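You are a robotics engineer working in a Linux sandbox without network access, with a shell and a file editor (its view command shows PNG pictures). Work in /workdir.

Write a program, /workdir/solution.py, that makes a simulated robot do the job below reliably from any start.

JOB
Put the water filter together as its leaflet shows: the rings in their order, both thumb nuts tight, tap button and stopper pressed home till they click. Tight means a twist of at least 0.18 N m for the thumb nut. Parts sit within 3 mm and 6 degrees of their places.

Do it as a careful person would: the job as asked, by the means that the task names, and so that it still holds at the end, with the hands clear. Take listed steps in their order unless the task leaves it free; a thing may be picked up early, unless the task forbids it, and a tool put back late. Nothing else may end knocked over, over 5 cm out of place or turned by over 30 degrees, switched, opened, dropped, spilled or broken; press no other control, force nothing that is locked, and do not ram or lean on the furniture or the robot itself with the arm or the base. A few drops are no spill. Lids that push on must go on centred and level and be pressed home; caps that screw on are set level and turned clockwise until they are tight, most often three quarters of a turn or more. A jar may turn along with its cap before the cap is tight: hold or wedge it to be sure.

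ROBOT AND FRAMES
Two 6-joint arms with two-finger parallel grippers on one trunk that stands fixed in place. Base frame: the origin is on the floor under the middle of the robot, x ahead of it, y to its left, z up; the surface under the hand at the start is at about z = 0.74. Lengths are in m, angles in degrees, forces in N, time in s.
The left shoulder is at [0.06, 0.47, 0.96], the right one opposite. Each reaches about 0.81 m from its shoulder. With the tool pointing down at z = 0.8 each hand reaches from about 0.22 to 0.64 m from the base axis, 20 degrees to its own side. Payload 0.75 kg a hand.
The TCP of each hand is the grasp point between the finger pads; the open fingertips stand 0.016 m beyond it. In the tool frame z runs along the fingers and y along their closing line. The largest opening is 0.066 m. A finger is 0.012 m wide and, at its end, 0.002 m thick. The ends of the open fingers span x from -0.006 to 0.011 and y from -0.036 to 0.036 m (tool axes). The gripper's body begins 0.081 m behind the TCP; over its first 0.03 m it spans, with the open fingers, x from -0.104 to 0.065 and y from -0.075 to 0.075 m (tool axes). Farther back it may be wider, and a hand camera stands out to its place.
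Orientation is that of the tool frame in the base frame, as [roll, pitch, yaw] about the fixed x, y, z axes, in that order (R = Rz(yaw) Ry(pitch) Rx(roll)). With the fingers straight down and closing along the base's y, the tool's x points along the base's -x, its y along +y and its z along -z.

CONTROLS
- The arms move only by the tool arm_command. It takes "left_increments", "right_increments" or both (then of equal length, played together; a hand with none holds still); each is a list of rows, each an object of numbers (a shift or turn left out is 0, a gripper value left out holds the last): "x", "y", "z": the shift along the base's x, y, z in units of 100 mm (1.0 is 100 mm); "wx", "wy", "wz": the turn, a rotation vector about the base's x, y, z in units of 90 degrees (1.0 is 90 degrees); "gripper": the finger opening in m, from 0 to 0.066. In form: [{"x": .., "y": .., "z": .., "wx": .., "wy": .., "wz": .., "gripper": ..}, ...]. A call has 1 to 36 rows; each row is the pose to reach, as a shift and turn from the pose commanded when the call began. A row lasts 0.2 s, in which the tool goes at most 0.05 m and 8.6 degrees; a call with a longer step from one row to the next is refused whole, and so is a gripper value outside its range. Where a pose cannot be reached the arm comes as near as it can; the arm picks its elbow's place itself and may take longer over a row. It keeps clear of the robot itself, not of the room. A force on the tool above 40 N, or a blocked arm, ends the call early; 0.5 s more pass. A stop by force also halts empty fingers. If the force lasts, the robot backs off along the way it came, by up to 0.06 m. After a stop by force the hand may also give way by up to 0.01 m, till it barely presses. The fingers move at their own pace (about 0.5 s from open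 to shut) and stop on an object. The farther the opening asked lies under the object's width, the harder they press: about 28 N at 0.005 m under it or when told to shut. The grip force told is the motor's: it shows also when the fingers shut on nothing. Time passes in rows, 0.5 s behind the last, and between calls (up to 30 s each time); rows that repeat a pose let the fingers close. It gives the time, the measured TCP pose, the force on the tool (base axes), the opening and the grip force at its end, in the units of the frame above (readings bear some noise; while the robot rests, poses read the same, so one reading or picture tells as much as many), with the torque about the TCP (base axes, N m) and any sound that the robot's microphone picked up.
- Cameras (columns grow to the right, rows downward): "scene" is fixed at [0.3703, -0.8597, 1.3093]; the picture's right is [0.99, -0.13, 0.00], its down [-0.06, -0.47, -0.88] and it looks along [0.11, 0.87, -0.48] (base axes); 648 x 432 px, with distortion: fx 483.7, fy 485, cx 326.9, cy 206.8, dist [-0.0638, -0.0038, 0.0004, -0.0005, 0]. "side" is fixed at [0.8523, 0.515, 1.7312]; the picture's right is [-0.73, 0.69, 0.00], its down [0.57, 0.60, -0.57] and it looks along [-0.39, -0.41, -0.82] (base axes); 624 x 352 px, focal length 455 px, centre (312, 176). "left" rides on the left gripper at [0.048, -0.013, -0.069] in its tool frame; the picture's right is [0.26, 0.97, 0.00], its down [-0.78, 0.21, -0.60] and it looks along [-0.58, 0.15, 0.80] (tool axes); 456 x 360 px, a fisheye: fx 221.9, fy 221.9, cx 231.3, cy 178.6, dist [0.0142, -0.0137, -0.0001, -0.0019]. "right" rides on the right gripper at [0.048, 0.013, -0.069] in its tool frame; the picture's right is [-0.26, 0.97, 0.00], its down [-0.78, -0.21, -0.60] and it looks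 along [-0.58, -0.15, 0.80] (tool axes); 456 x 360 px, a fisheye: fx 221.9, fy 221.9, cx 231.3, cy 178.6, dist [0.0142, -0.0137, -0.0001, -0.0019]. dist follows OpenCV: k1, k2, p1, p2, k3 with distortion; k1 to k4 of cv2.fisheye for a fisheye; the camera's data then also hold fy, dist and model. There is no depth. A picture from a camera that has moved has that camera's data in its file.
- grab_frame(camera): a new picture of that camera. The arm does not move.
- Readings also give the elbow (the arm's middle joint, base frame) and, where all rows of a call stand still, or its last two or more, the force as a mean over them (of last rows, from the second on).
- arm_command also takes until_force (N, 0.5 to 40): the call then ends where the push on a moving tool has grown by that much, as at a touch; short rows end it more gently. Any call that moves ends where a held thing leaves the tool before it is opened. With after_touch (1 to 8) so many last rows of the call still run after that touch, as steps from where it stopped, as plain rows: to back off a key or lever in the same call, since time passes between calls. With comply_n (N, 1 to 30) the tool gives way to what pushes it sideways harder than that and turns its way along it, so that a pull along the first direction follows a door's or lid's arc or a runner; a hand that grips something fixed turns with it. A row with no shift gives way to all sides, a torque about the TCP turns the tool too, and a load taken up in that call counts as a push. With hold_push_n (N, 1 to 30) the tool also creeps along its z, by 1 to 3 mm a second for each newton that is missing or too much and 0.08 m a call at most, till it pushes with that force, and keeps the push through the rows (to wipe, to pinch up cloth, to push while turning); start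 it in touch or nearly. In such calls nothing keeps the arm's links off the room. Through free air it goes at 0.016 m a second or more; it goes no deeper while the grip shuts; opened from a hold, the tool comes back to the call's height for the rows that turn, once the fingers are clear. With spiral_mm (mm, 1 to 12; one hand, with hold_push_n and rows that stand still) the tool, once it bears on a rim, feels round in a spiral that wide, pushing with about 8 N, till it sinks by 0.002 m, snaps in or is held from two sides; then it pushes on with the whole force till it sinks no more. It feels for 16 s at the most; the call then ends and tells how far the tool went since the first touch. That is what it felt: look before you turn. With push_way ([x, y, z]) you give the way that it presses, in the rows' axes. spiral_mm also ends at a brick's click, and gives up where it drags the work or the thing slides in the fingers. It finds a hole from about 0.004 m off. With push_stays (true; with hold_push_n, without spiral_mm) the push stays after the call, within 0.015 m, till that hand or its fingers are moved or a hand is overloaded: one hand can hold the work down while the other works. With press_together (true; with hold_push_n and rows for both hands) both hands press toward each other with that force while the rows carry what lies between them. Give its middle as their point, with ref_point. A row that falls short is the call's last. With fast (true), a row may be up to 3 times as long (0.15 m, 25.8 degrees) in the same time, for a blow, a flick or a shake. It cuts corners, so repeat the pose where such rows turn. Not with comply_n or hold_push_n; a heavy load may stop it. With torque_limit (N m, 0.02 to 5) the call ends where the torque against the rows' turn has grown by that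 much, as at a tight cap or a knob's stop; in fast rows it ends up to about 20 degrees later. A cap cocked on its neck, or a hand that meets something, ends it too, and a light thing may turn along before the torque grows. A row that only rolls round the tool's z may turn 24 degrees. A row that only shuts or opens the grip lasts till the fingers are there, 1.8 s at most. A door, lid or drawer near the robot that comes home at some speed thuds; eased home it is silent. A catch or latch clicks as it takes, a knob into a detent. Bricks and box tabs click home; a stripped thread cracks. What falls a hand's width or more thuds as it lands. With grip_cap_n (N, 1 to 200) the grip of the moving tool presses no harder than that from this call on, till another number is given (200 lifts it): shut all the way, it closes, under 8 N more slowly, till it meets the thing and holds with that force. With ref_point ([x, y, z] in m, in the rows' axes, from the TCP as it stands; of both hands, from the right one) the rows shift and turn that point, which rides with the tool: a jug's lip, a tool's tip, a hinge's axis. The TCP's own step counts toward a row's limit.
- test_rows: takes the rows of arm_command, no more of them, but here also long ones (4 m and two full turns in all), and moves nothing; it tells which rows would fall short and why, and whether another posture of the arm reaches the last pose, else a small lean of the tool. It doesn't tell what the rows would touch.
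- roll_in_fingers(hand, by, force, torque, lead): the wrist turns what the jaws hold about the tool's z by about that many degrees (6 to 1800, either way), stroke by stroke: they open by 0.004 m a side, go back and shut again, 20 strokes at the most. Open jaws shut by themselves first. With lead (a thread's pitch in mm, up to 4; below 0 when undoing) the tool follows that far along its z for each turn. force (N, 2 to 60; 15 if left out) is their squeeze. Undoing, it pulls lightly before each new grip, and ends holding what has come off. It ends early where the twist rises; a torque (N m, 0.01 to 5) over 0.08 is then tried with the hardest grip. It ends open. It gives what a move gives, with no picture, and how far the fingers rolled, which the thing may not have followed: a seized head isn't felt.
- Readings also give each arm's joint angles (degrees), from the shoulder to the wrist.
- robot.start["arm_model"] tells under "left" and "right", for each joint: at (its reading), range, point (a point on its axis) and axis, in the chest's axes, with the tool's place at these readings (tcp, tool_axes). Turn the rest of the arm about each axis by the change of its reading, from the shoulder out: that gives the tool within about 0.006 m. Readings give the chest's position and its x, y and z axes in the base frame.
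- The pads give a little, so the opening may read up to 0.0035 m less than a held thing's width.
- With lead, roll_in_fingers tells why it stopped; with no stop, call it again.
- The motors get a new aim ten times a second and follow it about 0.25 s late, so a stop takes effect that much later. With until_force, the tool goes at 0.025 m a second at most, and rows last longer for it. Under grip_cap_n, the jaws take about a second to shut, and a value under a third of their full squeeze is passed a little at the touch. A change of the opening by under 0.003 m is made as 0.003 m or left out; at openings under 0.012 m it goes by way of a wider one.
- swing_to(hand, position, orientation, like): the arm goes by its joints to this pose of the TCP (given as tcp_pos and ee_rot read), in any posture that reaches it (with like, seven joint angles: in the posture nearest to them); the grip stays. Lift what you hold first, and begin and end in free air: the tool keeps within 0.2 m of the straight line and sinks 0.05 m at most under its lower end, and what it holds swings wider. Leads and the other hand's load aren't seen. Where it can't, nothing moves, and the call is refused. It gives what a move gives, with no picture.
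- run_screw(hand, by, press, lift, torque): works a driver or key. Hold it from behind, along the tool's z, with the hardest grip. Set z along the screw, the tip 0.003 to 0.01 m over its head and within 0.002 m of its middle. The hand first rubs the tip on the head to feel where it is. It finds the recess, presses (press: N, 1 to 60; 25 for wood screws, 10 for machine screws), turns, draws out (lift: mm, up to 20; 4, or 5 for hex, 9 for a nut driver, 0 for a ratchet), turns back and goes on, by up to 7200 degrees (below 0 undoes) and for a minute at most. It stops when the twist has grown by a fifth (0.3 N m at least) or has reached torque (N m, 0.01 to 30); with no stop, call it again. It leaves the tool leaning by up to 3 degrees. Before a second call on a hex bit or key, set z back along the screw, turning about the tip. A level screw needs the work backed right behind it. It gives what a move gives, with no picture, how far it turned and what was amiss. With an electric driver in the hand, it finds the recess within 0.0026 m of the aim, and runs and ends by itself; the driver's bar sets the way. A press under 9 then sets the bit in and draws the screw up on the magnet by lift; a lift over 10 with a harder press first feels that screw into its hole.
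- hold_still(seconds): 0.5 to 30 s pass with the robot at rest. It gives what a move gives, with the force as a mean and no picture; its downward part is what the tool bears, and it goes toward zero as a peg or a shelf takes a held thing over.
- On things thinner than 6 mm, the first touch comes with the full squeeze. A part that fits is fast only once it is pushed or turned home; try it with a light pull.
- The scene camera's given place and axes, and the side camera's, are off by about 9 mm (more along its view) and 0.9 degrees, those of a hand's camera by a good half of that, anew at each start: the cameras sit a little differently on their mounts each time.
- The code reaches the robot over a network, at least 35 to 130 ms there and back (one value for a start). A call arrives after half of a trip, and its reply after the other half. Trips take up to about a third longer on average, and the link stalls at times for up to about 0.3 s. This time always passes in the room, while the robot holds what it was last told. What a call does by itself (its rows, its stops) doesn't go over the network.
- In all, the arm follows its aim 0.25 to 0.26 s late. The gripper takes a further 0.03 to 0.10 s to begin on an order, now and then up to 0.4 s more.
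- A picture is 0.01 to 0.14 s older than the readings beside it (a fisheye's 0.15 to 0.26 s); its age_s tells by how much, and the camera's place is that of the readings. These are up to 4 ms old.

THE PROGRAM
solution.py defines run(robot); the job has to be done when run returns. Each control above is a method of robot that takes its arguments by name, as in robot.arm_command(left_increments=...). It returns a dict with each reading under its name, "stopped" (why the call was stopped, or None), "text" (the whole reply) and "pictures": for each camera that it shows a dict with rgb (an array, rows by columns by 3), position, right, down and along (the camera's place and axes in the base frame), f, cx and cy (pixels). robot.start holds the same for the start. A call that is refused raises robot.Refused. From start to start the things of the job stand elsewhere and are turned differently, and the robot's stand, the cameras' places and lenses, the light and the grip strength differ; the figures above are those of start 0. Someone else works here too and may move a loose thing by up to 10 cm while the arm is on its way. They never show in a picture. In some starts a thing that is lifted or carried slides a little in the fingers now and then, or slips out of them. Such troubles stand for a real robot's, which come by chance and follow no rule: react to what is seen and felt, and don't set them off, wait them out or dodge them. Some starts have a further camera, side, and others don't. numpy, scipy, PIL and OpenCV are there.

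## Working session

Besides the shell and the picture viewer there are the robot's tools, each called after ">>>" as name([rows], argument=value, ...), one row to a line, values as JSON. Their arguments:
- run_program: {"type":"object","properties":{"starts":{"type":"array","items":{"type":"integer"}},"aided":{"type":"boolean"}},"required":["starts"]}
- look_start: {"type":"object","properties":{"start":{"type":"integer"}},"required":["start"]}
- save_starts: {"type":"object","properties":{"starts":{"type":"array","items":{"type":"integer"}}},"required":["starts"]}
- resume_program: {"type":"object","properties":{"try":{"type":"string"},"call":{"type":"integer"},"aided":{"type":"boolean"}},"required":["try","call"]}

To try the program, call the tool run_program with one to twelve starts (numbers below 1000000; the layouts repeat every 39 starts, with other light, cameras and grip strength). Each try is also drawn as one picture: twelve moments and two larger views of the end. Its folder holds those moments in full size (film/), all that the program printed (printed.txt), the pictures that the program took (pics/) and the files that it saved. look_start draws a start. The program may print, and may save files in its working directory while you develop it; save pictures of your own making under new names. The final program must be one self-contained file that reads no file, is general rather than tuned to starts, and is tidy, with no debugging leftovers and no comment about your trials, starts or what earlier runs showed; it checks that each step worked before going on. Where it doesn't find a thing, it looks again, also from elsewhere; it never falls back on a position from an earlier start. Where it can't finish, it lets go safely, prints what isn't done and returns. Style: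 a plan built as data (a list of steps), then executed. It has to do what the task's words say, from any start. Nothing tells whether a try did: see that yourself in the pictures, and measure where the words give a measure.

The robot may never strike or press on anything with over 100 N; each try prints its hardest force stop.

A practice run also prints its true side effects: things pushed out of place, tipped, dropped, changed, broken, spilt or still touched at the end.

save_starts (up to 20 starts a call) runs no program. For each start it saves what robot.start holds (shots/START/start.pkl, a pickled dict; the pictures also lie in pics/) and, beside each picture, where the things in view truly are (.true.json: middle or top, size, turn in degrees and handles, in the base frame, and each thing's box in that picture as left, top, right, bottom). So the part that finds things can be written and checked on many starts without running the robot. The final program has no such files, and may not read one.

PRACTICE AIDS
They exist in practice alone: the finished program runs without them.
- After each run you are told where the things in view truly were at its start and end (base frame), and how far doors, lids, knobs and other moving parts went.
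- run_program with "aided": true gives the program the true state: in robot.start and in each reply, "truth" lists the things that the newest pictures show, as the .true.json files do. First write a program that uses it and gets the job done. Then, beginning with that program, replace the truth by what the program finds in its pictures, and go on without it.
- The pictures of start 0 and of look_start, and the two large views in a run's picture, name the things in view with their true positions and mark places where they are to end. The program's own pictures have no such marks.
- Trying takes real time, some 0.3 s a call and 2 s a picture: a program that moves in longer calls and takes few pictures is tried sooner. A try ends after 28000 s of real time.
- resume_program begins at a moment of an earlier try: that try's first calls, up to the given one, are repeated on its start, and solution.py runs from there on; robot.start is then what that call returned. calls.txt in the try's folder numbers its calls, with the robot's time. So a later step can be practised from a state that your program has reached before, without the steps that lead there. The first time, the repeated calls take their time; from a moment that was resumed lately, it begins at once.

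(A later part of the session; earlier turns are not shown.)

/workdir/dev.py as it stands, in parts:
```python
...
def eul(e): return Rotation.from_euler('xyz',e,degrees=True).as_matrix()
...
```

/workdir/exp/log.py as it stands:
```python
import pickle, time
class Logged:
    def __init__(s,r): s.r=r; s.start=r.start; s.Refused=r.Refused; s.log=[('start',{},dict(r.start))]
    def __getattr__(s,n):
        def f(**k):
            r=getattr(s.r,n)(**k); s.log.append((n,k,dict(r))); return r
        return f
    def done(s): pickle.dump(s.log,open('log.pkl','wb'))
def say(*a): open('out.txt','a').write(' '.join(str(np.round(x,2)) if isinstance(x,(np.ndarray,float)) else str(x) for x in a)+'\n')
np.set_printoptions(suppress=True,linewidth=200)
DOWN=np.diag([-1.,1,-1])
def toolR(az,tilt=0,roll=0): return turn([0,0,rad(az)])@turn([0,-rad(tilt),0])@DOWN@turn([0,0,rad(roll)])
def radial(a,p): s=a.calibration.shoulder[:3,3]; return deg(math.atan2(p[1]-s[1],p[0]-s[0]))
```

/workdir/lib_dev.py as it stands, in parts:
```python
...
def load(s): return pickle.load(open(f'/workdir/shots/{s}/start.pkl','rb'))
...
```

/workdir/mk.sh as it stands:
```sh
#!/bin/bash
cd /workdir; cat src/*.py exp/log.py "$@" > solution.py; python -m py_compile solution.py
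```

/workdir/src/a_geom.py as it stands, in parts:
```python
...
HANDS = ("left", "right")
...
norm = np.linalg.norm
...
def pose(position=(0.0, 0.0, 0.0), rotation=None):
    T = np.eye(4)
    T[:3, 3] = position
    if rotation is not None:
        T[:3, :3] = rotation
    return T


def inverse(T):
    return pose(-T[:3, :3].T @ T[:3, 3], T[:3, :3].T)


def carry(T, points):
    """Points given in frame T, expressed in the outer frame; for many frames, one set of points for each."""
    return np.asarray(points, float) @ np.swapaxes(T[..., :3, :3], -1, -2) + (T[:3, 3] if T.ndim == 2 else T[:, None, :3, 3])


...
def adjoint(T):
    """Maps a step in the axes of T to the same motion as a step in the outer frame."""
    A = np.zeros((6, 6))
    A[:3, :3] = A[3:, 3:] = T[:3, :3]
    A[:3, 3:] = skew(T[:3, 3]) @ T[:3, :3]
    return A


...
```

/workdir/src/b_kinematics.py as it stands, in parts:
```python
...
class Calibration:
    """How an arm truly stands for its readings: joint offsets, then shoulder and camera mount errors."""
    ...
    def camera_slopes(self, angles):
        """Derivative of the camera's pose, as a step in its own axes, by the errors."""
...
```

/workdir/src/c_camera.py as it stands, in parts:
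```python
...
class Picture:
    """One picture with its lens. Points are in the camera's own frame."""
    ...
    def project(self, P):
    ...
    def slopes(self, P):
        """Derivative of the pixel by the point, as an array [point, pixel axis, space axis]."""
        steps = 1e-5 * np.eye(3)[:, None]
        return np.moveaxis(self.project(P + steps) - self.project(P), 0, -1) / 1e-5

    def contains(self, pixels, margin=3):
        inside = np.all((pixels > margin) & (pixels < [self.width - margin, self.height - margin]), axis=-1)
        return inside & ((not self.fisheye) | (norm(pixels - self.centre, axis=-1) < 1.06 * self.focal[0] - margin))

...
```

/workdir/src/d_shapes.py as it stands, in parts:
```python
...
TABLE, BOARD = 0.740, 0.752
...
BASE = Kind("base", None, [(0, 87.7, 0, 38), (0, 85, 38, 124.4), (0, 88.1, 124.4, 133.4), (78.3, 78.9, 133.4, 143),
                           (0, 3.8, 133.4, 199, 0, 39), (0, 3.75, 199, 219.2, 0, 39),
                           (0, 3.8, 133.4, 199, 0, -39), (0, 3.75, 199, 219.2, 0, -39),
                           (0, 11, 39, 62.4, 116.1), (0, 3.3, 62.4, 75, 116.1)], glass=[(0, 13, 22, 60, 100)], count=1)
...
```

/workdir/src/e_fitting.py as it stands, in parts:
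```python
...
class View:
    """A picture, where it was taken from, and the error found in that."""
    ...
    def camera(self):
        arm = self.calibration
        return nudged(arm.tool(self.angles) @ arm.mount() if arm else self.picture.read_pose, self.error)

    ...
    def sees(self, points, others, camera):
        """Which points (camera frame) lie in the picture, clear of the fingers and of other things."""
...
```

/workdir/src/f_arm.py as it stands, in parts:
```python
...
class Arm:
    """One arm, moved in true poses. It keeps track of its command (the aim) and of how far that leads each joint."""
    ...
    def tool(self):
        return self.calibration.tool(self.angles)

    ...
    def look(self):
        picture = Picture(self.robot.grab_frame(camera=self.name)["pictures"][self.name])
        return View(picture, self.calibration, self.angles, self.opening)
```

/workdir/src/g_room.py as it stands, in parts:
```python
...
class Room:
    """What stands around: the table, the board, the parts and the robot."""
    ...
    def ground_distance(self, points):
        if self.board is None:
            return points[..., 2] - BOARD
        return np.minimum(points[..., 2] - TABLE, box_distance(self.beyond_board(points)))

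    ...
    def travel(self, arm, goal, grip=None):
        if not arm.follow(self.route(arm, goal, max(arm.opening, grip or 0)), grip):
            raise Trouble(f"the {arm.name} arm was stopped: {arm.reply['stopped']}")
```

View /workdir/v/m.png

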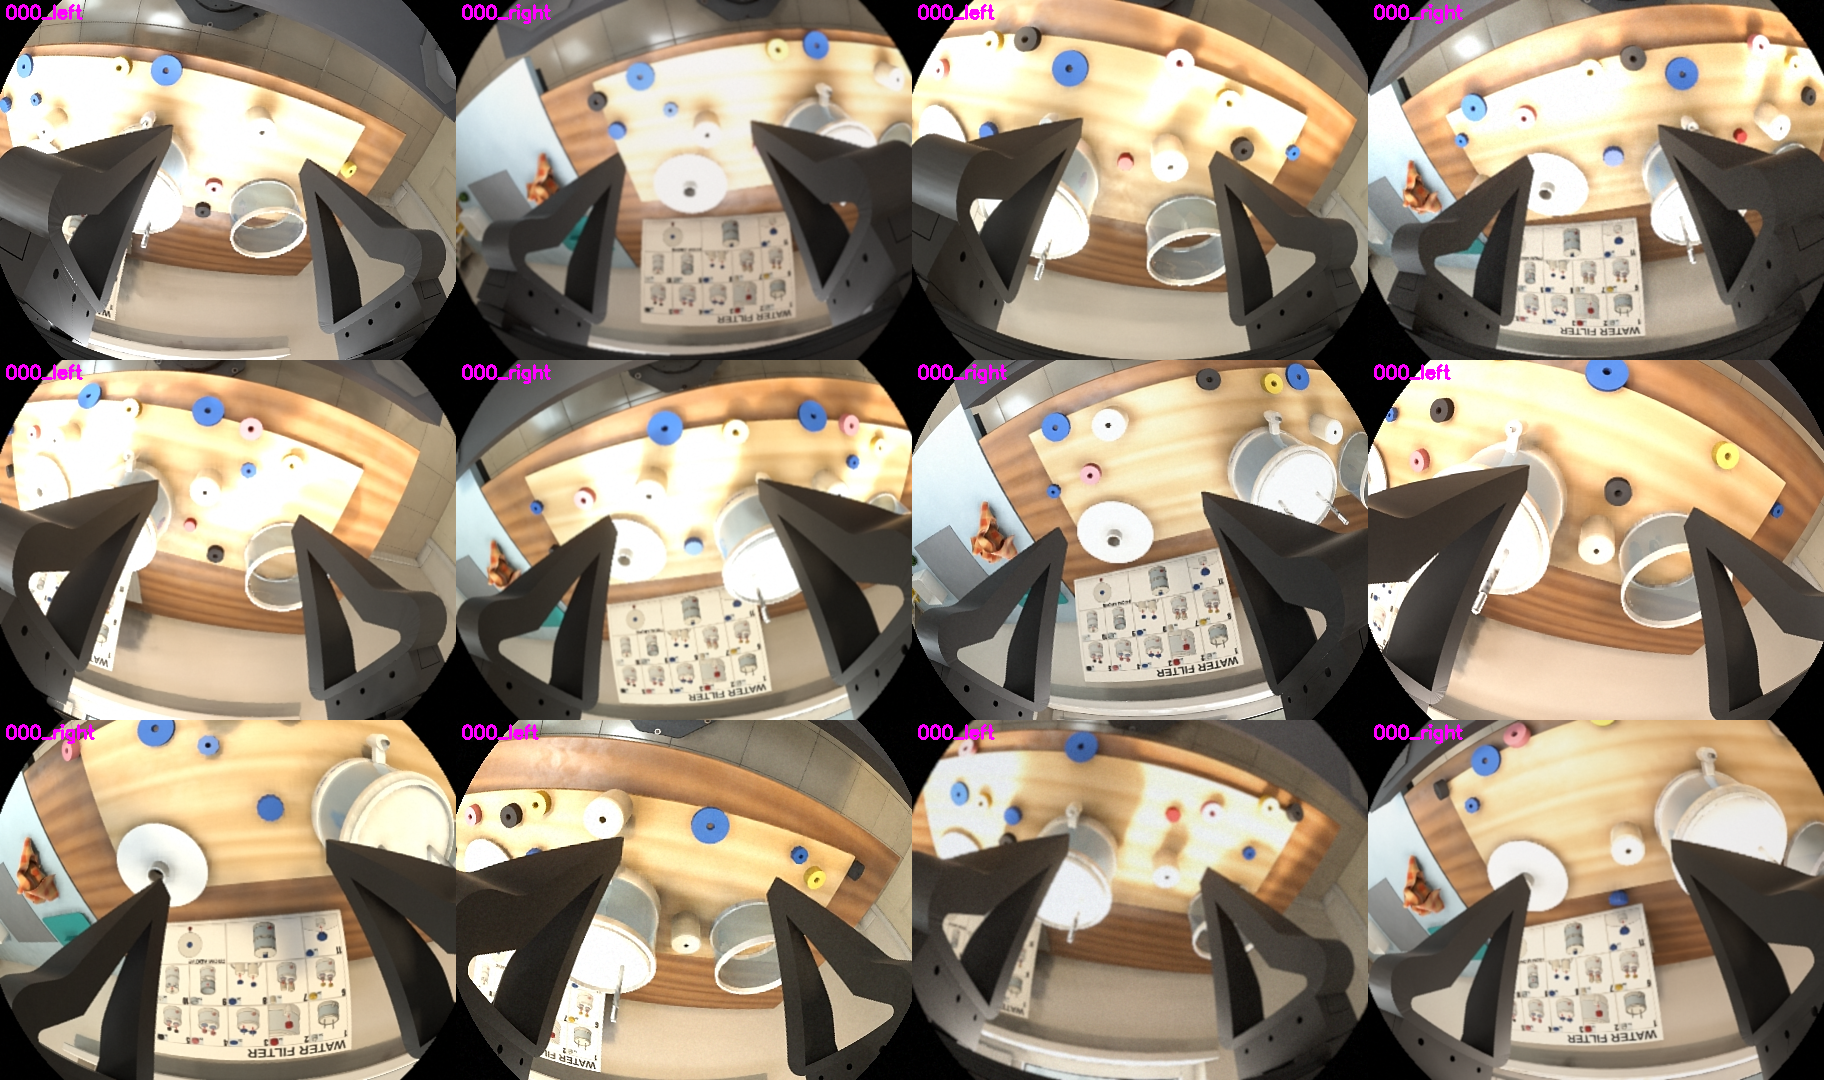

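```bash
cd /workdir; cat > sv1.py <<'E'
exec(open('dev.py').read())
st=load(0); rng=np.random.default_rng(0)
pic=Picture(st['pictures']['left']); M=inverse(pose(st['left_tcp_pos'],eul(st['left_ee_rot'])))@pic.read_pose
cal=Calibration([0.06,0.47,0.96],M)
Q=np.radians(rng.uniform([-75,-50,40,-50,45,-130],[25,45,135,50,118,130],(60000,6))).round(3); Q=np.radians(np.degrees(Q).round())
T=cal.tool(Q); p=T[:,:3,3]
ok=(p[:,2]>1.03)&(p[:,2]<1.09)&(p[:,0]>0.24)&(p[:,0]<0.6)&(p[:,1]>-0.02)&(p[:,1]<0.62)&(T[:,2,2]<-0.78)
Q=Q[ok]; print(len(Q)); Q=Q[:1500]
G=np.array([[x,y,0.76] for x in np.arange(0.19,0.73,0.04) for y in np.arange(-0.08,0.62,0.04)])
imp=np.where(G[:,0]<0.6,1,0.5)*np.where(G[:,1]<0,0.5,1)
W=[];I=[];D=[]
for q in Q:
    v=View(pic,cal,q,0.066); C=v.camera(); P=carry(inverse(C),G); s=v.sees(P,[],C)&pic.contains(pic.project(P),12); d=norm(P,axis=1); c=(C[2,3]-0.76)/d
    W.append(s*(c>0.6)*c*(0.35/d)**2); D.append((G-C[:3,3])/d[:,None])
    S=pic.slopes(P[s]); J=np.concatenate([S,np.cross(P[s][:,None],S)],2).reshape(-1,6); H=np.linalg.inv(np.linalg.inv(J.T@J*0.1+1e-3*np.eye(6))+np.diag(np.r_[[5e-4]*3,[1e-3]*3]**2))
    A=np.hstack([cal.camera_slopes(q),adjoint(inverse(C))[:,[0,1,5]]]); I.append(A.T@H@A)
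W=np.array(W);I=np.array(I);D=np.array(D); P0=np.diag(np.r_[cal.spread,1,1,1]**-2.)
R=W[:,:,None,None]*(np.eye(3)-D[...,None]*D[...,None,:])
def score(Rs,Is): return (imp*np.log(np.linalg.det(Rs+0.15*np.eye(3)))).sum(-1)/imp.sum()*6+np.linalg.slogdet(Is+P0)[1]*0.5
N=12; sel=[]
for it in range(N*3):
    if len(sel)==N: sel.pop(0)
    sel.append(int(score(R[sel].sum(0)+R,I[sel].sum(0)+I).argmax()))
print(np.degrees(np.sqrt(np.diag(np.linalg.inv(I[sel].sum(0)+P0)))[:6]))
cnt=(W[sel]>0).sum(0).reshape(14,-1); print(cnt)
order=[max(sel,key=lambda i:Q[i,0])]; import itertools
d=lambda a,b:abs((Q[a]-Q[b])*[3,3,2,1,1,0.7]).max()
best=sorted(sel,key=lambda i:Q[i,0])
for _ in range(20000):
    i,j=sorted(rng.integers(0,N+1,2)); n=best[:i]+best[i:j][::-1]+best[j:]
    f=lambda o:sum(d(a,b) for a,b in zip(o,o[1:]))-2*Q[o[-1],0]
    if f(n)<f(best): best=n
for i in best: print(np.degrees(Q[i]).round().astype(int).tolist(),cal.tool(Q[i])[:3,3],cal.tool(Q[i])[:3,2])
E
time python sv1.py
```

```text
2309
[0.86 0.18 0.13 0.05 0.08 0.16]
[[ 3  4  6  6  5  7  9  8  6  5  4  3  4  7  9  7  6  4]
 [ 4  6  7  7  9 10 11  8  8  7  5  4  7  8 10 10 10  4]
 [ 3  6  8 10 10 11 11  8  8  7  6  6  8  9 10  9  9  7]
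 [ 3  6  9 10 11 11 11  8  8  7  8  8  8  9 10 10  9  8]
 [ 4  8  9  9 11 10 11  9  7  9  9  9  8  9 10 10 10  8]
 [ 6  7  8 10 10 11 12 11 10 10 10 10 10 10 10 10 10  8]
 [ 6  7  7 10 10 11 10 11 10  9  9  9 10 10 10 10 10  8]
 [ 6  7  9 11 11 11 11 11 11 11  9  9 10 10 10 10  8  7]
 [ 7  7  9 10 11 11 10 10 11  9  9 10 10 10  9  9  8  7]
 [ 4  6  9 10 11 10 10 10  9  9 11  9 10  9  9  9  8  7]
 [ 5  5  6  9  9  9  9  9  9  9 11  9  8  9  9  9  9  7]
 [ 5  5  5  6  8  8  7  7  7  8  7  7  6  7  7  7  7  5]
 [ 5  5  5  5  6  7  7  7  6  6  7  5  5  7  7  7  6  4]
 [ 2  3  4  2  3  4  6  5  6  6  5  6  4  6  6  6  5  3]]
[-33, -25, 123, 34, 68, 74] [0.35 0.41 1.05] [ 0.5   0.29 -0.81]
[-68, 0, 98, 35, 91, 83] [0.29 0.21 1.06] [ 0.48  0.34 -0.81]
[-48, -3, 102, 14, 104, 25] [0.27 0.31 1.04] [-0.08  0.44 -0.89]
[-68, 25, 60, 20, 77, -129] [ 0.32 -0.01  1.05] [ 0.42 -0.16 -0.89]
[-56, 13, 74, -2, 97, -47] [0.28 0.13 1.06] [-0.07  0.04 -1.  ]
[-36, 37, 43, 37, 100, 92] [0.55 0.26 1.06] [ 0.32  0.5  -0.8 ]
[-28, 21, 72, -27, 68, -79] [0.49 0.15 1.03] [ 0.09 -0.53 -0.84]
[-6, 36, 47, -29, 92, -122] [0.58 0.32 1.03] [ 0.02 -0.49 -0.87]
[-6, 36, 47, -29, 92, -122] [0.58 0.32 1.03] [ 0.02 -0.49 -0.87]
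[14, 9, 85, -24, 81, -122] [0.49 0.49 1.04] [ 0.19 -0.37 -0.91]
[22, -17, 114, -24, 102, -4] [0.28 0.47 1.06] [-0.14 -0.49 -0.86]
[25, -21, 116, -11, 84, 126] [0.3  0.54 1.04] [ 0.1  -0.16 -0.98]
real	0m6.794s
user	0m6.479s
sys	0m0.256s
```

```bash
cd /workdir; df -h . | tail -1; du -sh runs shots; python - <<'E'
s=open('src/g_room.py').read()
s=s.replace("            return points[..., 2] - BOARD\n","            return points[..., 2] - BOARD - BASE.top\n")
open('src/g_room.py','w').write(s)
E
cat > exp/e23.py <<'E'
SURVEY=np.radians([[25,-21,116,-11,84,126],[22,-17,114,-24,102,-4],[14,9,85,-24,81,-122],[-6,36,47,-29,92,-122],[-28,21,72,-27,68,-79],[-68,25,60,20,77,-129],[-56,13,74,-2,97,-47],[-48,-3,102,14,104,25],[-68,0,98,35,91,83],[-36,37,43,37,100,92],[-33,-25,123,34,68,74],[4,20,68,8,100,25]])
REST=np.radians([5,-28,112,0,95,5])
def run(robot):
    robot=Logged(robot); arms=[Arm(robot,h) for h in HANDS]; room=Room(arms)
    try:
        M={'left':1,'right':np.array([-1,1,1,-1,1,-1])}
        for a in arms: room.travel(a,REST*M[a.name],0.066)
        for a in arms:
            for q in SURVEY: room.travel(a,q*M[a.name]); a.look()
            room.travel(a,REST*M[a.name])
    finally: robot.done()
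E
./mk.sh exp/e23.py
```

```text
/dev/vda        252G  2.2G   79G   3% /
522M	runs
141M	shots
```

>>> run_program(starts=[24,20,32,6,28,13,17,35,10,22,26,11], aided=true)

```text
start 24: the program ran to its end; ended at 102 s after 52 calls; force stops 0; side effects: none; picture: runs/030_start24/film.png
truly, at the start (base frame, m): filter base middle [0.494, -0.038, 0.861], turned -90.0 degrees; rubber seat middle [0.318, -0.027, 0.756], turned -177.0 degrees; mineral ring middle [0.552, 0.113, 0.761], turned -70.0 degrees; upper tank middle [0.589, 0.248, 0.804], turned 92.0 degrees; carbon ring middle [0.633, 0.103, 0.761], turned -107.0 degrees; ceramic candle middle [0.374, 0.157, 0.783], turned -2.0 degrees; rubber seat middle [0.326, -0.372, 0.756], turned 75.0 degrees; mineral ring middle [0.522, -0.16, 0.761], turned -178.0 degrees; carbon ring middle [0.347, -0.475, 0.761], turned -62.0 degrees; sand ring middle [0.43, 0.423, 0.755], turned -122.0 degrees; sand ring middle [0.322, -0.112, 0.761], turned 53.0 degrees; ceramic candle middle [0.451, -0.269, 0.783], turned 1.0 degrees; tank lid middle [0.597, -0.336, 0.769], turned -92.0 degrees; thumb nut middle [0.541, 0.373, 0.76], turned 21.0 degrees; thumb nut middle [0.404, -0.331, 0.76], turned -36.0 degrees; filler stopper middle [0.419, -0.452, 0.764], turned 124.0 degrees
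truly, at the end (base frame, m): filter base middle [0.494, -0.038, 0.861], turned -90.0 degrees; rubber seat middle [0.318, -0.027, 0.756], turned -177.0 degrees; mineral ring middle [0.552, 0.113, 0.761], turned -70.0 degrees; upper tank middle [0.589, 0.248, 0.804], turned 92.0 degrees; carbon ring middle [0.633, 0.103, 0.761], turned -107.0 degrees; ceramic candle middle [0.374, 0.157, 0.783], turned -2.0 degrees; rubber seat middle [0.326, -0.372, 0.756], turned 75.0 degrees; mineral ring middle [0.522, -0.16, 0.761], turned -178.0 degrees; carbon ring middle [0.347, -0.475, 0.761], turned -62.0 degrees; sand ring middle [0.43, 0.423, 0.755], turned -122.0 degrees; sand ring middle [0.322, -0.112, 0.761], turned 53.0 degrees; ceramic candle middle [0.451, -0.269, 0.783], turned 1.0 degrees; tank lid middle [0.597, -0.336, 0.769], turned -92.0 degrees; thumb nut middle [0.541, 0.373, 0.76], turned 21.0 degrees; thumb nut middle [0.404, -0.331, 0.76], turned -36.0 degrees; filler stopper middle [0.419, -0.452, 0.764], turned 124.0 degrees

start 20: the program ran to its end; ended at 102 s after 52 calls; force stops 0; side effects: none; picture: runs/030_start20/film.png
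truly, at the start (base frame, m): filter base middle [0.523, -0.039, 0.861], turned -89.0 degrees; rubber seat middle [0.352, -0.035, 0.756], turned -178.0 degrees; mineral ring middle [0.306, 0.118, 0.761], turned -40.0 degrees; upper tank middle [0.609, 0.244, 0.804], turned 157.0 degrees; carbon ring middle [0.406, 0.272, 0.761], turned 62.0 degrees; ceramic candle middle [0.448, 0.145, 0.783], turned 176.0 degrees; rubber seat middle [0.321, -0.41, 0.756], turned 83.0 degrees; mineral ring middle [0.37, -0.312, 0.761], turned 17.0 degrees; carbon ring middle [0.314, -0.111, 0.761], turned 15.0 degrees; sand ring middle [0.338, 0.21, 0.761], turned -114.0 degrees; sand ring middle [0.322, -0.18, 0.761], turned -131.0 degrees; ceramic candle middle [0.498, -0.487, 0.783], turned -172.0 degrees; tank lid middle [0.534, -0.33, 0.769], turned -89.0 degrees; thumb nut middle [0.376, 0.384, 0.76], turned 60.0 degrees; thumb nut middle [0.374, -0.472, 0.76], turned 177.0 degrees; filler stopper middle [0.482, -0.176, 0.764], turned -137.0 degrees
truly, at the end (base frame, m): filter base middle [0.523, -0.039, 0.861], turned -89.0 degrees; rubber seat middle [0.352, -0.035, 0.756], turned -178.0 degrees; mineral ring middle [0.306, 0.118, 0.761], turned -40.0 degrees; upper tank middle [0.609, 0.244, 0.804], turned 157.0 degrees; carbon ring middle [0.406, 0.272, 0.761], turned 62.0 degrees; ceramic candle middle [0.448, 0.145, 0.783], turned 176.0 degrees; rubber seat middle [0.321, -0.41, 0.756], turned 83.0 degrees; mineral ring middle [0.37, -0.312, 0.761], turned 17.0 degrees; carbon ring middle [0.314, -0.111, 0.761], turned 15.0 degrees; sand ring middle [0.338, 0.21, 0.761], turned -114.0 degrees; sand ring middle [0.322, -0.18, 0.761], turned -131.0 degrees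; ceramic candle middle [0.498, -0.487, 0.783], turned -172.0 degrees; tank lid middle [0.534, -0.33, 0.769], turned -89.0 degrees; thumb nut middle [0.376, 0.384, 0.76], turned 60.0 degrees; thumb nut middle [0.374, -0.472, 0.76], turned 177.0 degrees; filler stopper middle [0.482, -0.176, 0.764], turned -137.0 degrees

start 32: the program ran to its end; ended at 101 s after 52 calls; force stops 0; side effects: none; picture: runs/030_start32/film.png
truly, at the start (base frame, m): filter base middle [0.487, 0.064, 0.861], turned -94.0 degrees; rubber seat middle [0.305, 0.189, 0.755], turned 1.0 degrees; mineral ring middle [0.322, 0.269, 0.761], turned -73.0 degrees; upper tank middle [0.576, 0.403, 0.804], turned 9.0 degrees; carbon ring middle [0.606, 0.253, 0.761], turned 74.0 degrees; ceramic candle middle [0.438, 0.213, 0.783], turned -94.0 degrees; rubber seat middle [0.284, -0.062, 0.754], turned 160.0 degrees; mineral ring middle [0.359, -0.242, 0.761], turned 74.0 degrees; carbon ring middle [0.466, -0.396, 0.755], turned -117.0 degrees; sand ring middle [0.369, 0.358, 0.761], turned 161.0 degrees; sand ring middle [0.313, 0.044, 0.761], turned -31.0 degrees; ceramic candle middle [0.368, -0.109, 0.783], turned -112.0 degrees; tank lid middle [0.506, -0.218, 0.769], turned -94.0 degrees; thumb nut middle [0.399, 0.282, 0.76], turned -131.0 degrees; thumb nut middle [0.339, -0.361, 0.76], turned 178.0 degrees; filler stopper middle [0.518, -0.072, 0.764], turned 157.0 degrees
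truly, at the end (base frame, m): filter base middle [0.487, 0.064, 0.861], turned -94.0 degrees; rubber seat middle [0.305, 0.189, 0.755], turned 1.0 degrees; mineral ring middle [0.322, 0.269, 0.761], turned -73.0 degrees; upper tank middle [0.576, 0.403, 0.804], turned 9.0 degrees; carbon ring middle [0.606, 0.253, 0.761], turned 74.0 degrees; ceramic candle middle [0.438, 0.213, 0.783], turned -94.0 degrees; rubber seat middle [0.284, -0.062, 0.754], turned 160.0 degrees; mineral ring middle [0.359, -0.242, 0.761], turned 74.0 degrees; carbon ring middle [0.466, -0.396, 0.755], turned -117.0 degrees; sand ring middle [0.369, 0.358, 0.761], turned 161.0 degrees; sand ring middle [0.313, 0.044, 0.761], turned -31.0 degrees; ceramic candle middle [0.368, -0.109, 0.783], turned -112.0 degrees; tank lid middle [0.506, -0.218, 0.769], turned -94.0 degrees; thumb nut middle [0.399, 0.282, 0.76], turned -131.0 degrees; thumb nut middle [0.339, -0.361, 0.76], turned 178.0 degrees; filler stopper middle [0.518, -0.072, 0.764], turned 157.0 degrees

start 6: the program ran to its end; ended at 100 s after 52 calls; force stops 0; side effects: none; picture: runs/030_start6/film.png
truly, at the start (base frame, m): filter base middle [0.458, -0.103, 0.861], turned -88.0 degrees; rubber seat middle [0.288, -0.008, 0.756], turned 91.0 degrees; mineral ring middle [0.451, 0.355, 0.755], turned -162.0 degrees; upper tank middle [0.493, 0.2, 0.804], turned 10.0 degrees; carbon ring middle [0.331, 0.18, 0.761], turned -58.0 degrees; ceramic candle middle [0.393, 0.04, 0.783], turned -88.0 degrees; rubber seat middle [0.294, -0.483, 0.756], turned -38.0 degrees; mineral ring middle [0.405, -0.452, 0.761], turned -152.0 degrees; carbon ring middle [0.286, -0.2, 0.761], turned 167.0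 degrees; sand ring middle [0.248, 0.117, 0.755], turned -175.0 degrees; sand ring middle [0.303, -0.077, 0.761], turned 122.0 degrees; ceramic candle middle [0.32, -0.378, 0.783], turned -63.0 degrees; tank lid middle [0.559, -0.457, 0.769], turned -169.0 degrees; thumb nut middle [0.326, 0.267, 0.76], turned 30.0 degrees; thumb nut middle [0.415, -0.543, 0.76], turned 153.0 degrees; filler stopper middle [0.675, -0.084, 0.752], turned -160.0 degrees
truly, at the end (base frame, m): filter base middle [0.458, -0.103, 0.861], turned -88.0 degrees; rubber seat middle [0.288, -0.008, 0.756], turned 91.0 degrees; mineral ring middle [0.451, 0.355, 0.755], turned -162.0 degrees; upper tank middle [0.493, 0.2, 0.804], turned 10.0 degrees; carbon ring middle [0.331, 0.18, 0.761], turned -58.0 degrees; ceramic candle middle [0.393, 0.04, 0.783], turned -88.0 degrees; rubber seat middle [0.294, -0.483, 0.756], turned -38.0 degrees; mineral ring middle [0.405, -0.452, 0.761], turned -152.0 degrees; carbon ring middle [0.286, -0.2, 0.761], turned 167.0 degrees; sand ring middle [0.248, 0.117, 0.755], turned -175.0 degrees; sand ring middle [0.303, -0.077, 0.761], turned 122.0 degrees; ceramic candle middle [0.32, -0.378, 0.783], turned -63.0 degrees; tank lid middle [0.559, -0.457, 0.769], turned -169.0 degrees; thumb nut middle [0.326, 0.267, 0.76], turned 30.0 degrees; thumb nut middle [0.415, -0.543, 0.76], turned 153.0 degrees; filler stopper middle [0.675, -0.084, 0.752], turned -160.0 degrees

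start 28: the program ran to its end; ended at 101 s after 52 calls; force stops 0; side effects: none; picture: runs/030_start28/film.png
truly, at the start (base frame, m): filter base middle [0.454, -0.045, 0.861], turned -92.0 degrees; rubber seat middle [0.26, 0.041, 0.753], turned -111.0 degrees; mineral ring middle [0.5, 0.364, 0.761], turned 137.0 degrees; upper tank middle [0.503, 0.234, 0.804], turned -92.0 degrees; carbon ring middle [0.418, 0.11, 0.761], turned -77.0 degrees; ceramic candle middle [0.495, 0.102, 0.783], turned 164.0 degrees; rubber seat middle [0.25, -0.469, 0.755], turned 31.0 degrees; mineral ring middle [0.448, -0.245, 0.761], turned -174.0 degrees; carbon ring middle [0.355, -0.196, 0.761], turned -93.0 degrees; sand ring middle [0.303, 0.241, 0.761], turned -47.0 degrees; sand ring middle [0.25, -0.115, 0.756], turned -51.0 degrees; ceramic candle middle [0.208, -0.042, 0.767], turned -90.0 degrees; tank lid middle [0.511, -0.45, 0.769], turned 91.0 degrees; thumb nut middle [0.34, 0.417, 0.748], turned 18.0 degrees; thumb nut middle [0.365, -0.338, 0.76], turned 177.0 degrees; filler stopper middle [0.554, -0.198, 0.764], turned -92.0 degrees
truly, at the end (base frame, m): filter base middle [0.454, -0.045, 0.861], turned -92.0 degrees; rubber seat middle [0.26, 0.041, 0.753], turned -111.0 degrees; mineral ring middle [0.5, 0.364, 0.761], turned 137.0 degrees; upper tank middle [0.503, 0.234, 0.804], turned -92.0 degrees; carbon ring middle [0.418, 0.11, 0.761], turned -77.0 degrees; ceramic candle middle [0.495, 0.102, 0.783], turned 164.0 degrees; rubber seat middle [0.25, -0.469, 0.755], turned 31.0 degrees; mineral ring middle [0.448, -0.245, 0.761], turned -174.0 degrees; carbon ring middle [0.355, -0.196, 0.761], turned -93.0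 degrees; sand ring middle [0.303, 0.241, 0.761], turned -47.0 degrees; sand ring middle [0.25, -0.115, 0.756], turned -51.0 degrees; ceramic candle middle [0.208, -0.042, 0.767], turned -90.0 degrees; tank lid middle [0.511, -0.45, 0.769], turned 91.0 degrees; thumb nut middle [0.34, 0.417, 0.748], turned 18.0 degrees; thumb nut middle [0.365, -0.338, 0.76], turned 177.0 degrees; filler stopper middle [0.554, -0.198, 0.764], turned -92.0 degrees

start 13: the program ran to its end; ended at 103 s after 52 calls; force stops 0; side effects: none; picture: runs/030_start13/film.png
truly, at the start (base frame, m): filter base middle [0.423, -0.016, 0.861], turned -93.0 degrees; rubber seat middle [0.343, 0.244, 0.756], turned -140.0 degrees; mineral ring middle [0.388, 0.328, 0.761], turned -6.0 degrees; upper tank middle [0.542, 0.218, 0.804], turned -82.0 degrees; carbon ring middle [0.257, 0.237, 0.761], turned 65.0 degrees; ceramic candle middle [0.244, 0.421, 0.778], turned 21.0 degrees; rubber seat middle [0.263, -0.301, 0.756], turned 156.0 degrees; mineral ring middle [0.223, -0.461, 0.756], turned 135.0 degrees; carbon ring middle [0.265, -0.043, 0.761], turned -33.0 degrees; sand ring middle [0.385, 0.415, 0.761], turned -9.0 degrees; sand ring middle [0.275, -0.12, 0.761], turned -93.0 degrees; ceramic candle middle [0.247, -0.21, 0.783], turned 71.0 degrees; tank lid middle [0.492, -0.373, 0.769], turned -69.0 degrees; thumb nut middle [0.461, 0.352, 0.76], turned -96.0 degrees; thumb nut middle [0.313, -0.234, 0.76], turned 54.0 degrees; filler stopper middle [0.42, -0.168, 0.764], turned 27.0 degrees
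truly, at the end (base frame, m): filter base middle [0.423, -0.016, 0.861], turned -93.0 degrees; rubber seat middle [0.343, 0.244, 0.756], turned -140.0 degrees; mineral ring middle [0.388, 0.328, 0.761], turned -6.0 degrees; upper tank middle [0.542, 0.218, 0.804], turned -82.0 degrees; carbon ring middle [0.257, 0.237, 0.761], turned 65.0 degrees; ceramic candle middle [0.244, 0.421, 0.778], turned 21.0 degrees; rubber seat middle [0.263, -0.301, 0.756], turned 156.0 degrees; mineral ring middle [0.223, -0.461, 0.756], turned 135.0 degrees; carbon ring middle [0.265, -0.043, 0.761], turned -33.0 degrees; sand ring middle [0.385, 0.415, 0.761], turned -9.0 degrees; sand ring middle [0.275, -0.12, 0.761], turned -93.0 degrees; ceramic candle middle [0.247, -0.21, 0.783], turned 71.0 degrees; tank lid middle [0.492, -0.373, 0.769], turned -69.0 degrees; thumb nut middle [0.461, 0.352, 0.76], turned -96.0 degrees; thumb nut middle [0.313, -0.234, 0.76], turned 54.0 degrees; filler stopper middle [0.42, -0.168, 0.764], turned 27.0 degrees

start 17: the program ran to its end; ended at 100 s after 52 calls; force stops 0; side effects: none; picture: runs/030_start17/film.png
truly, at the start (base frame, m): filter base middle [0.46, -0.035, 0.861], turned -90.0 degrees; rubber seat middle [0.263, -0.047, 0.753], turned -122.0 degrees; mineral ring middle [0.329, 0.202, 0.761], turned 137.0 degrees; upper tank middle [0.561, 0.329, 0.804], turned 35.0 degrees; carbon ring middle [0.267, 0.38, 0.758], turned -29.0 degrees; ceramic candle middle [0.626, -0.011, 0.778], turned 134.0 degrees; rubber seat middle [0.36, -0.325, 0.756], turned -72.0 degrees; mineral ring middle [0.26, -0.293, 0.756], turned 26.0 degrees; carbon ring middle [0.47, -0.196, 0.761], turned -61.0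 degrees; sand ring middle [0.279, 0.309, 0.761], turned 52.0 degrees; sand ring middle [0.379, -0.252, 0.761], turned 9.0 degrees; ceramic candle middle [0.459, 0.148, 0.783], turned 66.0 degrees; tank lid middle [0.545, -0.36, 0.769], turned 132.0 degrees; thumb nut middle [0.389, 0.317, 0.76], turned 102.0 degrees; thumb nut middle [0.314, -0.456, 0.76], turned 13.0 degrees; filler stopper middle [0.402, -0.172, 0.764], turned -168.0 degrees
truly, at the end (base frame, m): filter base middle [0.46, -0.035, 0.861], turned -90.0 degrees; rubber seat middle [0.263, -0.047, 0.753], turned -122.0 degrees; mineral ring middle [0.329, 0.202, 0.761], turned 137.0 degrees; upper tank middle [0.561, 0.329, 0.804], turned 35.0 degrees; carbon ring middle [0.267, 0.38, 0.758], turned -29.0 degrees; ceramic candle middle [0.626, -0.011, 0.778], turned 134.0 degrees; rubber seat middle [0.36, -0.325, 0.756], turned -72.0 degrees; mineral ring middle [0.26, -0.293, 0.756], turned 26.0 degrees; carbon ring middle [0.47, -0.196, 0.761], turned -61.0 degrees; sand ring middle [0.279, 0.309, 0.761], turned 52.0 degrees; sand ring middle [0.379, -0.252, 0.761], turned 9.0 degrees; ceramic candle middle [0.459, 0.148, 0.783], turned 66.0 degrees; tank lid middle [0.545, -0.36, 0.769], turned 132.0 degrees; thumb nut middle [0.389, 0.317, 0.76], turned 102.0 degrees; thumb nut middle [0.314, -0.456, 0.76], turned 13.0 degrees; filler stopper middle [0.402, -0.172, 0.764], turned -168.0 degrees

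start 35: the program ran to its end; ended at 104 s after 52 calls; force stops 0; side effects: none; picture: runs/030_start35/film.png
truly, at the start (base frame, m): filter base middle [0.406, 0.003, 0.861], turned -89.0 degrees; rubber seat middle [0.452, 0.14, 0.756], turned 92.0 degrees; mineral ring middle [0.214, -0.059, 0.758], turned 85.0 degrees; upper tank middle [0.537, 0.304, 0.804], turned -131.0 degrees; carbon ring middle [0.257, 0.425, 0.761], turned 20.0 degrees; ceramic candle middle [0.246, 0.185, 0.783], turned -53.0 degrees; rubber seat middle [0.23, -0.33, 0.756], turned 168.0 degrees; mineral ring middle [0.214, -0.262, 0.757], turned 94.0 degrees; carbon ring middle [0.234, -0.447, 0.758], turned -168.0 degrees; sand ring middle [0.246, 0.35, 0.761], turned -59.0 degrees; sand ring middle [0.226, -0.127, 0.761], turned -130.0 degrees; ceramic candle middle [0.437, -0.139, 0.783], turned 111.0 degrees; tank lid middle [0.476, -0.353, 0.769], turned -5.0 degrees; thumb nut middle [0.325, 0.46, 0.748], turned 31.0 degrees; thumb nut middle [0.294, -0.389, 0.76], turned 8.0 degrees; filler stopper middle [0.569, -0.18, 0.757], turned 40.0 degrees
truly, at the end (base frame, m): filter base middle [0.406, 0.003, 0.861], turned -89.0 degrees; rubber seat middle [0.452, 0.14, 0.756], turned 92.0 degrees; mineral ring middle [0.214, -0.059, 0.758], turned 85.0 degrees; upper tank middle [0.537, 0.304, 0.804], turned -131.0 degrees; carbon ring middle [0.257, 0.425, 0.761], turned 20.0 degrees; ceramic candle middle [0.246, 0.185, 0.783], turned -53.0 degrees; rubber seat middle [0.23, -0.33, 0.756], turned 168.0 degrees; mineral ring middle [0.214, -0.262, 0.757], turned 94.0 degrees; carbon ring middle [0.234, -0.447, 0.758], turned -168.0 degrees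; sand ring middle [0.246, 0.35, 0.761], turned -59.0 degrees; sand ring middle [0.226, -0.127, 0.761], turned -130.0 degrees; ceramic candle middle [0.437, -0.139, 0.783], turned 111.0 degrees; tank lid middle [0.476, -0.353, 0.769], turned -5.0 degrees; thumb nut middle [0.325, 0.46, 0.748], turned 31.0 degrees; thumb nut middle [0.294, -0.389, 0.76], turned 8.0 degrees; filler stopper middle [0.569, -0.18, 0.757], turned 40.0 degrees

start 10: the program ran to its end; ended at 103 s after 52 calls; force stops 0; side effects: none; picture: runs/030_start10/film.png
truly, at the start (base frame, m): filter base middle [0.425, 0.051, 0.861], turned -88.0 degrees; rubber seat middle [0.247, 0.144, 0.756], turned -163.0 degrees; mineral ring middle [0.218, 0.473, 0.759], turned 119.0 degrees; upper tank middle [0.572, 0.316, 0.803], turned -132.0 degrees; carbon ring middle [0.309, 0.311, 0.761], turned -154.0 degrees; ceramic candle middle [0.359, 0.194, 0.783], turned -88.0 degrees; rubber seat middle [0.326, -0.277, 0.756], turned 51.0 degrees; mineral ring middle [0.291, -0.386, 0.761], turned -104.0 degrees; carbon ring middle [0.24, -0.194, 0.758], turned -57.0 degrees; sand ring middle [0.303, 0.444, 0.761], turned -66.0 degrees; sand ring middle [0.274, -0.026, 0.761], turned -154.0 degrees; ceramic candle middle [0.537, -0.083, 0.783], turned -126.0 degrees; tank lid middle [0.521, -0.26, 0.769], turned 83.0 degrees; thumb nut middle [0.382, 0.458, 0.76], turned -142.0 degrees; thumb nut middle [0.366, -0.408, 0.754], turned 11.0 degrees; filler stopper middle [0.581, 0.122, 0.753], turned -63.0 degrees
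truly, at the end (base frame, m): filter base middle [0.425, 0.051, 0.861], turned -88.0 degrees; rubber seat middle [0.247, 0.144, 0.756], turned -163.0 degrees; mineral ring middle [0.218, 0.473, 0.759], turned 119.0 degrees; upper tank middle [0.572, 0.316, 0.803], turned -132.0 degrees; carbon ring middle [0.309, 0.311, 0.761], turned -154.0 degrees; ceramic candle middle [0.359, 0.194, 0.783], turned -88.0 degrees; rubber seat middle [0.326, -0.277, 0.756], turned 51.0 degrees; mineral ring middle [0.291, -0.386, 0.761], turned -104.0 degrees; carbon ring middle [0.24, -0.194, 0.758], turned -57.0 degrees; sand ring middle [0.303, 0.444, 0.761], turned -66.0 degrees; sand ring middle [0.274, -0.026, 0.761], turned -154.0 degrees; ceramic candle middle [0.537, -0.083, 0.783], turned -126.0 degrees; tank lid middle [0.521, -0.26, 0.769], turned 83.0 degrees; thumb nut middle [0.382, 0.458, 0.76], turned -142.0 degrees; thumb nut middle [0.366, -0.408, 0.754], turned 11.0 degrees; filler stopper middle [0.581, 0.122, 0.753], turned -63.0 degrees

start 22: the program ran to its end; ended at 100 s after 52 calls; force stops 0; side effects: none; picture: runs/030_start22/film.png
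truly, at the start (base frame, m): filter base middle [0.608, -0.041, 0.861], turned 1.0 degrees; rubber seat middle [0.409, 0.104, 0.756], turned -91.0 degrees; mineral ring middle [0.39, 0.33, 0.761], turned 22.0 degrees; upper tank middle [0.629, 0.308, 0.804], turned -162.0 degrees; carbon ring middle [0.547, 0.154, 0.761], turned 174.0 degrees; ceramic candle middle [0.387, 0.029, 0.783], turned -91.0 degrees; rubber seat middle [0.41, -0.407, 0.756], turned 69.0 degrees; mineral ring middle [0.699, -0.204, 0.758], turned -134.0 degrees; carbon ring middle [0.6, -0.193, 0.761], turned 101.0 degrees; sand ring middle [0.379, 0.434, 0.761], turned -118.0 degrees; sand ring middle [0.375, -0.084, 0.761], turned -7.0 degrees; ceramic candle middle [0.622, 0.149, 0.783], turned -85.0 degrees; tank lid middle [0.635, -0.371, 0.769], turned 74.0 degrees; thumb nut middle [0.5, 0.475, 0.748], turned 96.0 degrees; thumb nut middle [0.379, -0.246, 0.76], turned 127.0 degrees; filler stopper middle [0.489, -0.205, 0.764], turned 2.0 degrees
truly, at the end (base frame, m): filter base middle [0.608, -0.041, 0.861], turned 1.0 degrees; rubber seat middle [0.409, 0.104, 0.756], turned -91.0 degrees; mineral ring middle [0.39, 0.33, 0.761], turned 22.0 degrees; upper tank middle [0.629, 0.308, 0.804], turned -162.0 degrees; carbon ring middle [0.547, 0.154, 0.761], turned 174.0 degrees; ceramic candle middle [0.387, 0.029, 0.783], turned -91.0 degrees; rubber seat middle [0.41, -0.407, 0.756], turned 69.0 degrees; mineral ring middle [0.699, -0.204, 0.758], turned -134.0 degrees; carbon ring middle [0.6, -0.193, 0.761], turned 101.0 degrees; sand ring middle [0.379, 0.434, 0.761], turned -118.0 degrees; sand ring middle [0.375, -0.084, 0.761], turned -7.0 degrees; ceramic candle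 middle [0.622, 0.149, 0.783], turned -85.0 degrees; tank lid middle [0.635, -0.371, 0.769], turned 74.0 degrees; thumb nut middle [0.5, 0.475, 0.748], turned 96.0 degrees; thumb nut middle [0.379, -0.246, 0.76], turned 127.0 degrees; filler stopper middle [0.489, -0.205, 0.764], turned 2.0 degrees

start 26: the program ran to its end; ended at 102 s after 52 calls; force stops 0; side effects: none; picture: runs/030_start26/film.png
truly, at the start (base frame, m): filter base middle [0.458, -0.073, 0.861], turned -89.0 degrees; rubber seat middle [0.314, 0.184, 0.756], turned -180.0 degrees; mineral ring middle [0.373, 0.319, 0.761], turned 180.0 degrees; upper tank middle [0.608, 0.159, 0.803], turned 149.0 degrees; carbon ring middle [0.398, 0.154, 0.761], turned 144.0 degrees; ceramic candle middle [0.288, -0.175, 0.783], turned -4.0 degrees; rubber seat middle [0.275, -0.449, 0.754], turned 84.0 degrees; mineral ring middle [0.31, -0.07, 0.761], turned -157.0 degrees; carbon ring middle [0.323, -0.525, 0.758], turned 31.0 degrees; sand ring middle [0.42, 0.226, 0.761], turned -95.0 degrees; sand ring middle [0.417, -0.444, 0.761], turned -45.0 degrees; ceramic candle middle [0.286, -0.354, 0.783], turned 101.0 degrees; tank lid middle [0.562, -0.35, 0.769], turned -87.0 degrees; thumb nut middle [0.303, 0.407, 0.748], turned -29.0 degrees; thumb nut middle [0.38, -0.219, 0.76], turned -137.0 degrees; filler stopper middle [0.666, -0.13, 0.752], turned 159.0 degrees
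truly, at the end (base frame, m): filter base middle [0.458, -0.073, 0.861], turned -89.0 degrees; rubber seat middle [0.314, 0.184, 0.756], turned -180.0 degrees; mineral ring middle [0.373, 0.319, 0.761], turned 180.0 degrees; upper tank middle [0.608, 0.159, 0.803], turned 149.0 degrees; carbon ring middle [0.398, 0.154, 0.761], turned 144.0 degrees; ceramic candle middle [0.288, -0.175, 0.783], turned -4.0 degrees; rubber seat middle [0.275, -0.449, 0.754], turned 84.0 degrees; mineral ring middle [0.31, -0.07, 0.761], turned -157.0 degrees; carbon ring middle [0.323, -0.525, 0.758], turned 31.0 degrees; sand ring middle [0.42, 0.226, 0.761], turned -95.0 degrees; sand ring middle [0.417, -0.444, 0.761], turned -45.0 degrees; ceramic candle middle [0.286, -0.354, 0.783], turned 101.0 degrees; tank lid middle [0.562, -0.35, 0.769], turned -87.0 degrees; thumb nut middle [0.303, 0.407, 0.748], turned -29.0 degrees; thumb nut middle [0.38, -0.219, 0.76], turned -137.0 degrees; filler stopper middle [0.666, -0.13, 0.752], turned 159.0 degrees

start 11: the program ran to its end; ended at 101 s after 52 calls; force stops 0; side effects: none; picture: runs/030_start11/film.png
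truly, at the start (base frame, m): filter base middle [0.504, 0.009, 0.861], turned -91.0 degrees; rubber seat middle [0.328, 0.059, 0.756], turned -53.0 degrees; mineral ring middle [0.316, 0.198, 0.759], turned -117.0 degrees; upper tank middle [0.544, 0.319, 0.804], turned 97.0 degrees; carbon ring middle [0.396, 0.29, 0.761], turned -119.0 degrees; ceramic candle middle [0.475, 0.15, 0.783], turned -24.0 degrees; rubber seat middle [0.326, -0.199, 0.756], turned 141.0 degrees; mineral ring middle [0.329, -0.277, 0.761], turned 95.0 degrees; carbon ring middle [0.49, -0.44, 0.757], turned 80.0 degrees; sand ring middle [0.576, 0.153, 0.761], turned -179.0 degrees; sand ring middle [0.536, -0.124, 0.761], turned -174.0 degrees; ceramic candle middle [0.467, -0.133, 0.783], turned -177.0 degrees; tank lid middle [0.568, -0.272, 0.769], turned -2.0 degrees; thumb nut middle [0.49, 0.459, 0.753], turned -49.0 degrees; thumb nut middle [0.424, -0.222, 0.76], turned -90.0 degrees; filler stopper middle [0.667, -0.11, 0.757], turned -45.0 degrees
truly, at the end (base frame, m): filter base middle [0.504, 0.009, 0.861], turned -91.0 degrees; rubber seat middle [0.328, 0.059, 0.756], turned -53.0 degrees; mineral ring middle [0.316, 0.198, 0.759], turned -117.0 degrees; upper tank middle [0.544, 0.319, 0.804], turned 97.0 degrees; carbon ring middle [0.396, 0.29, 0.761], turned -119.0 degrees; ceramic candle middle [0.475, 0.15, 0.783], turned -24.0 degrees; rubber seat middle [0.326, -0.199, 0.756], turned 141.0 degrees; mineral ring middle [0.329, -0.277, 0.761], turned 95.0 degrees; carbon ring middle [0.49, -0.44, 0.757], turned 80.0 degrees; sand ring middle [0.576, 0.153, 0.761], turned -179.0 degrees; sand ring middle [0.536, -0.124, 0.761], turned -174.0 degrees;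 ceramic candle middle [0.467, -0.133, 0.783], turned -177.0 degrees; tank lid middle [0.568, -0.272, 0.769], turned -2.0 degrees; thumb nut middle [0.49, 0.459, 0.753], turned -49.0 degrees; thumb nut middle [0.424, -0.222, 0.76], turned -90.0 degrees; filler stopper middle [0.667, -0.11, 0.757], turned -45.0 degrees
```

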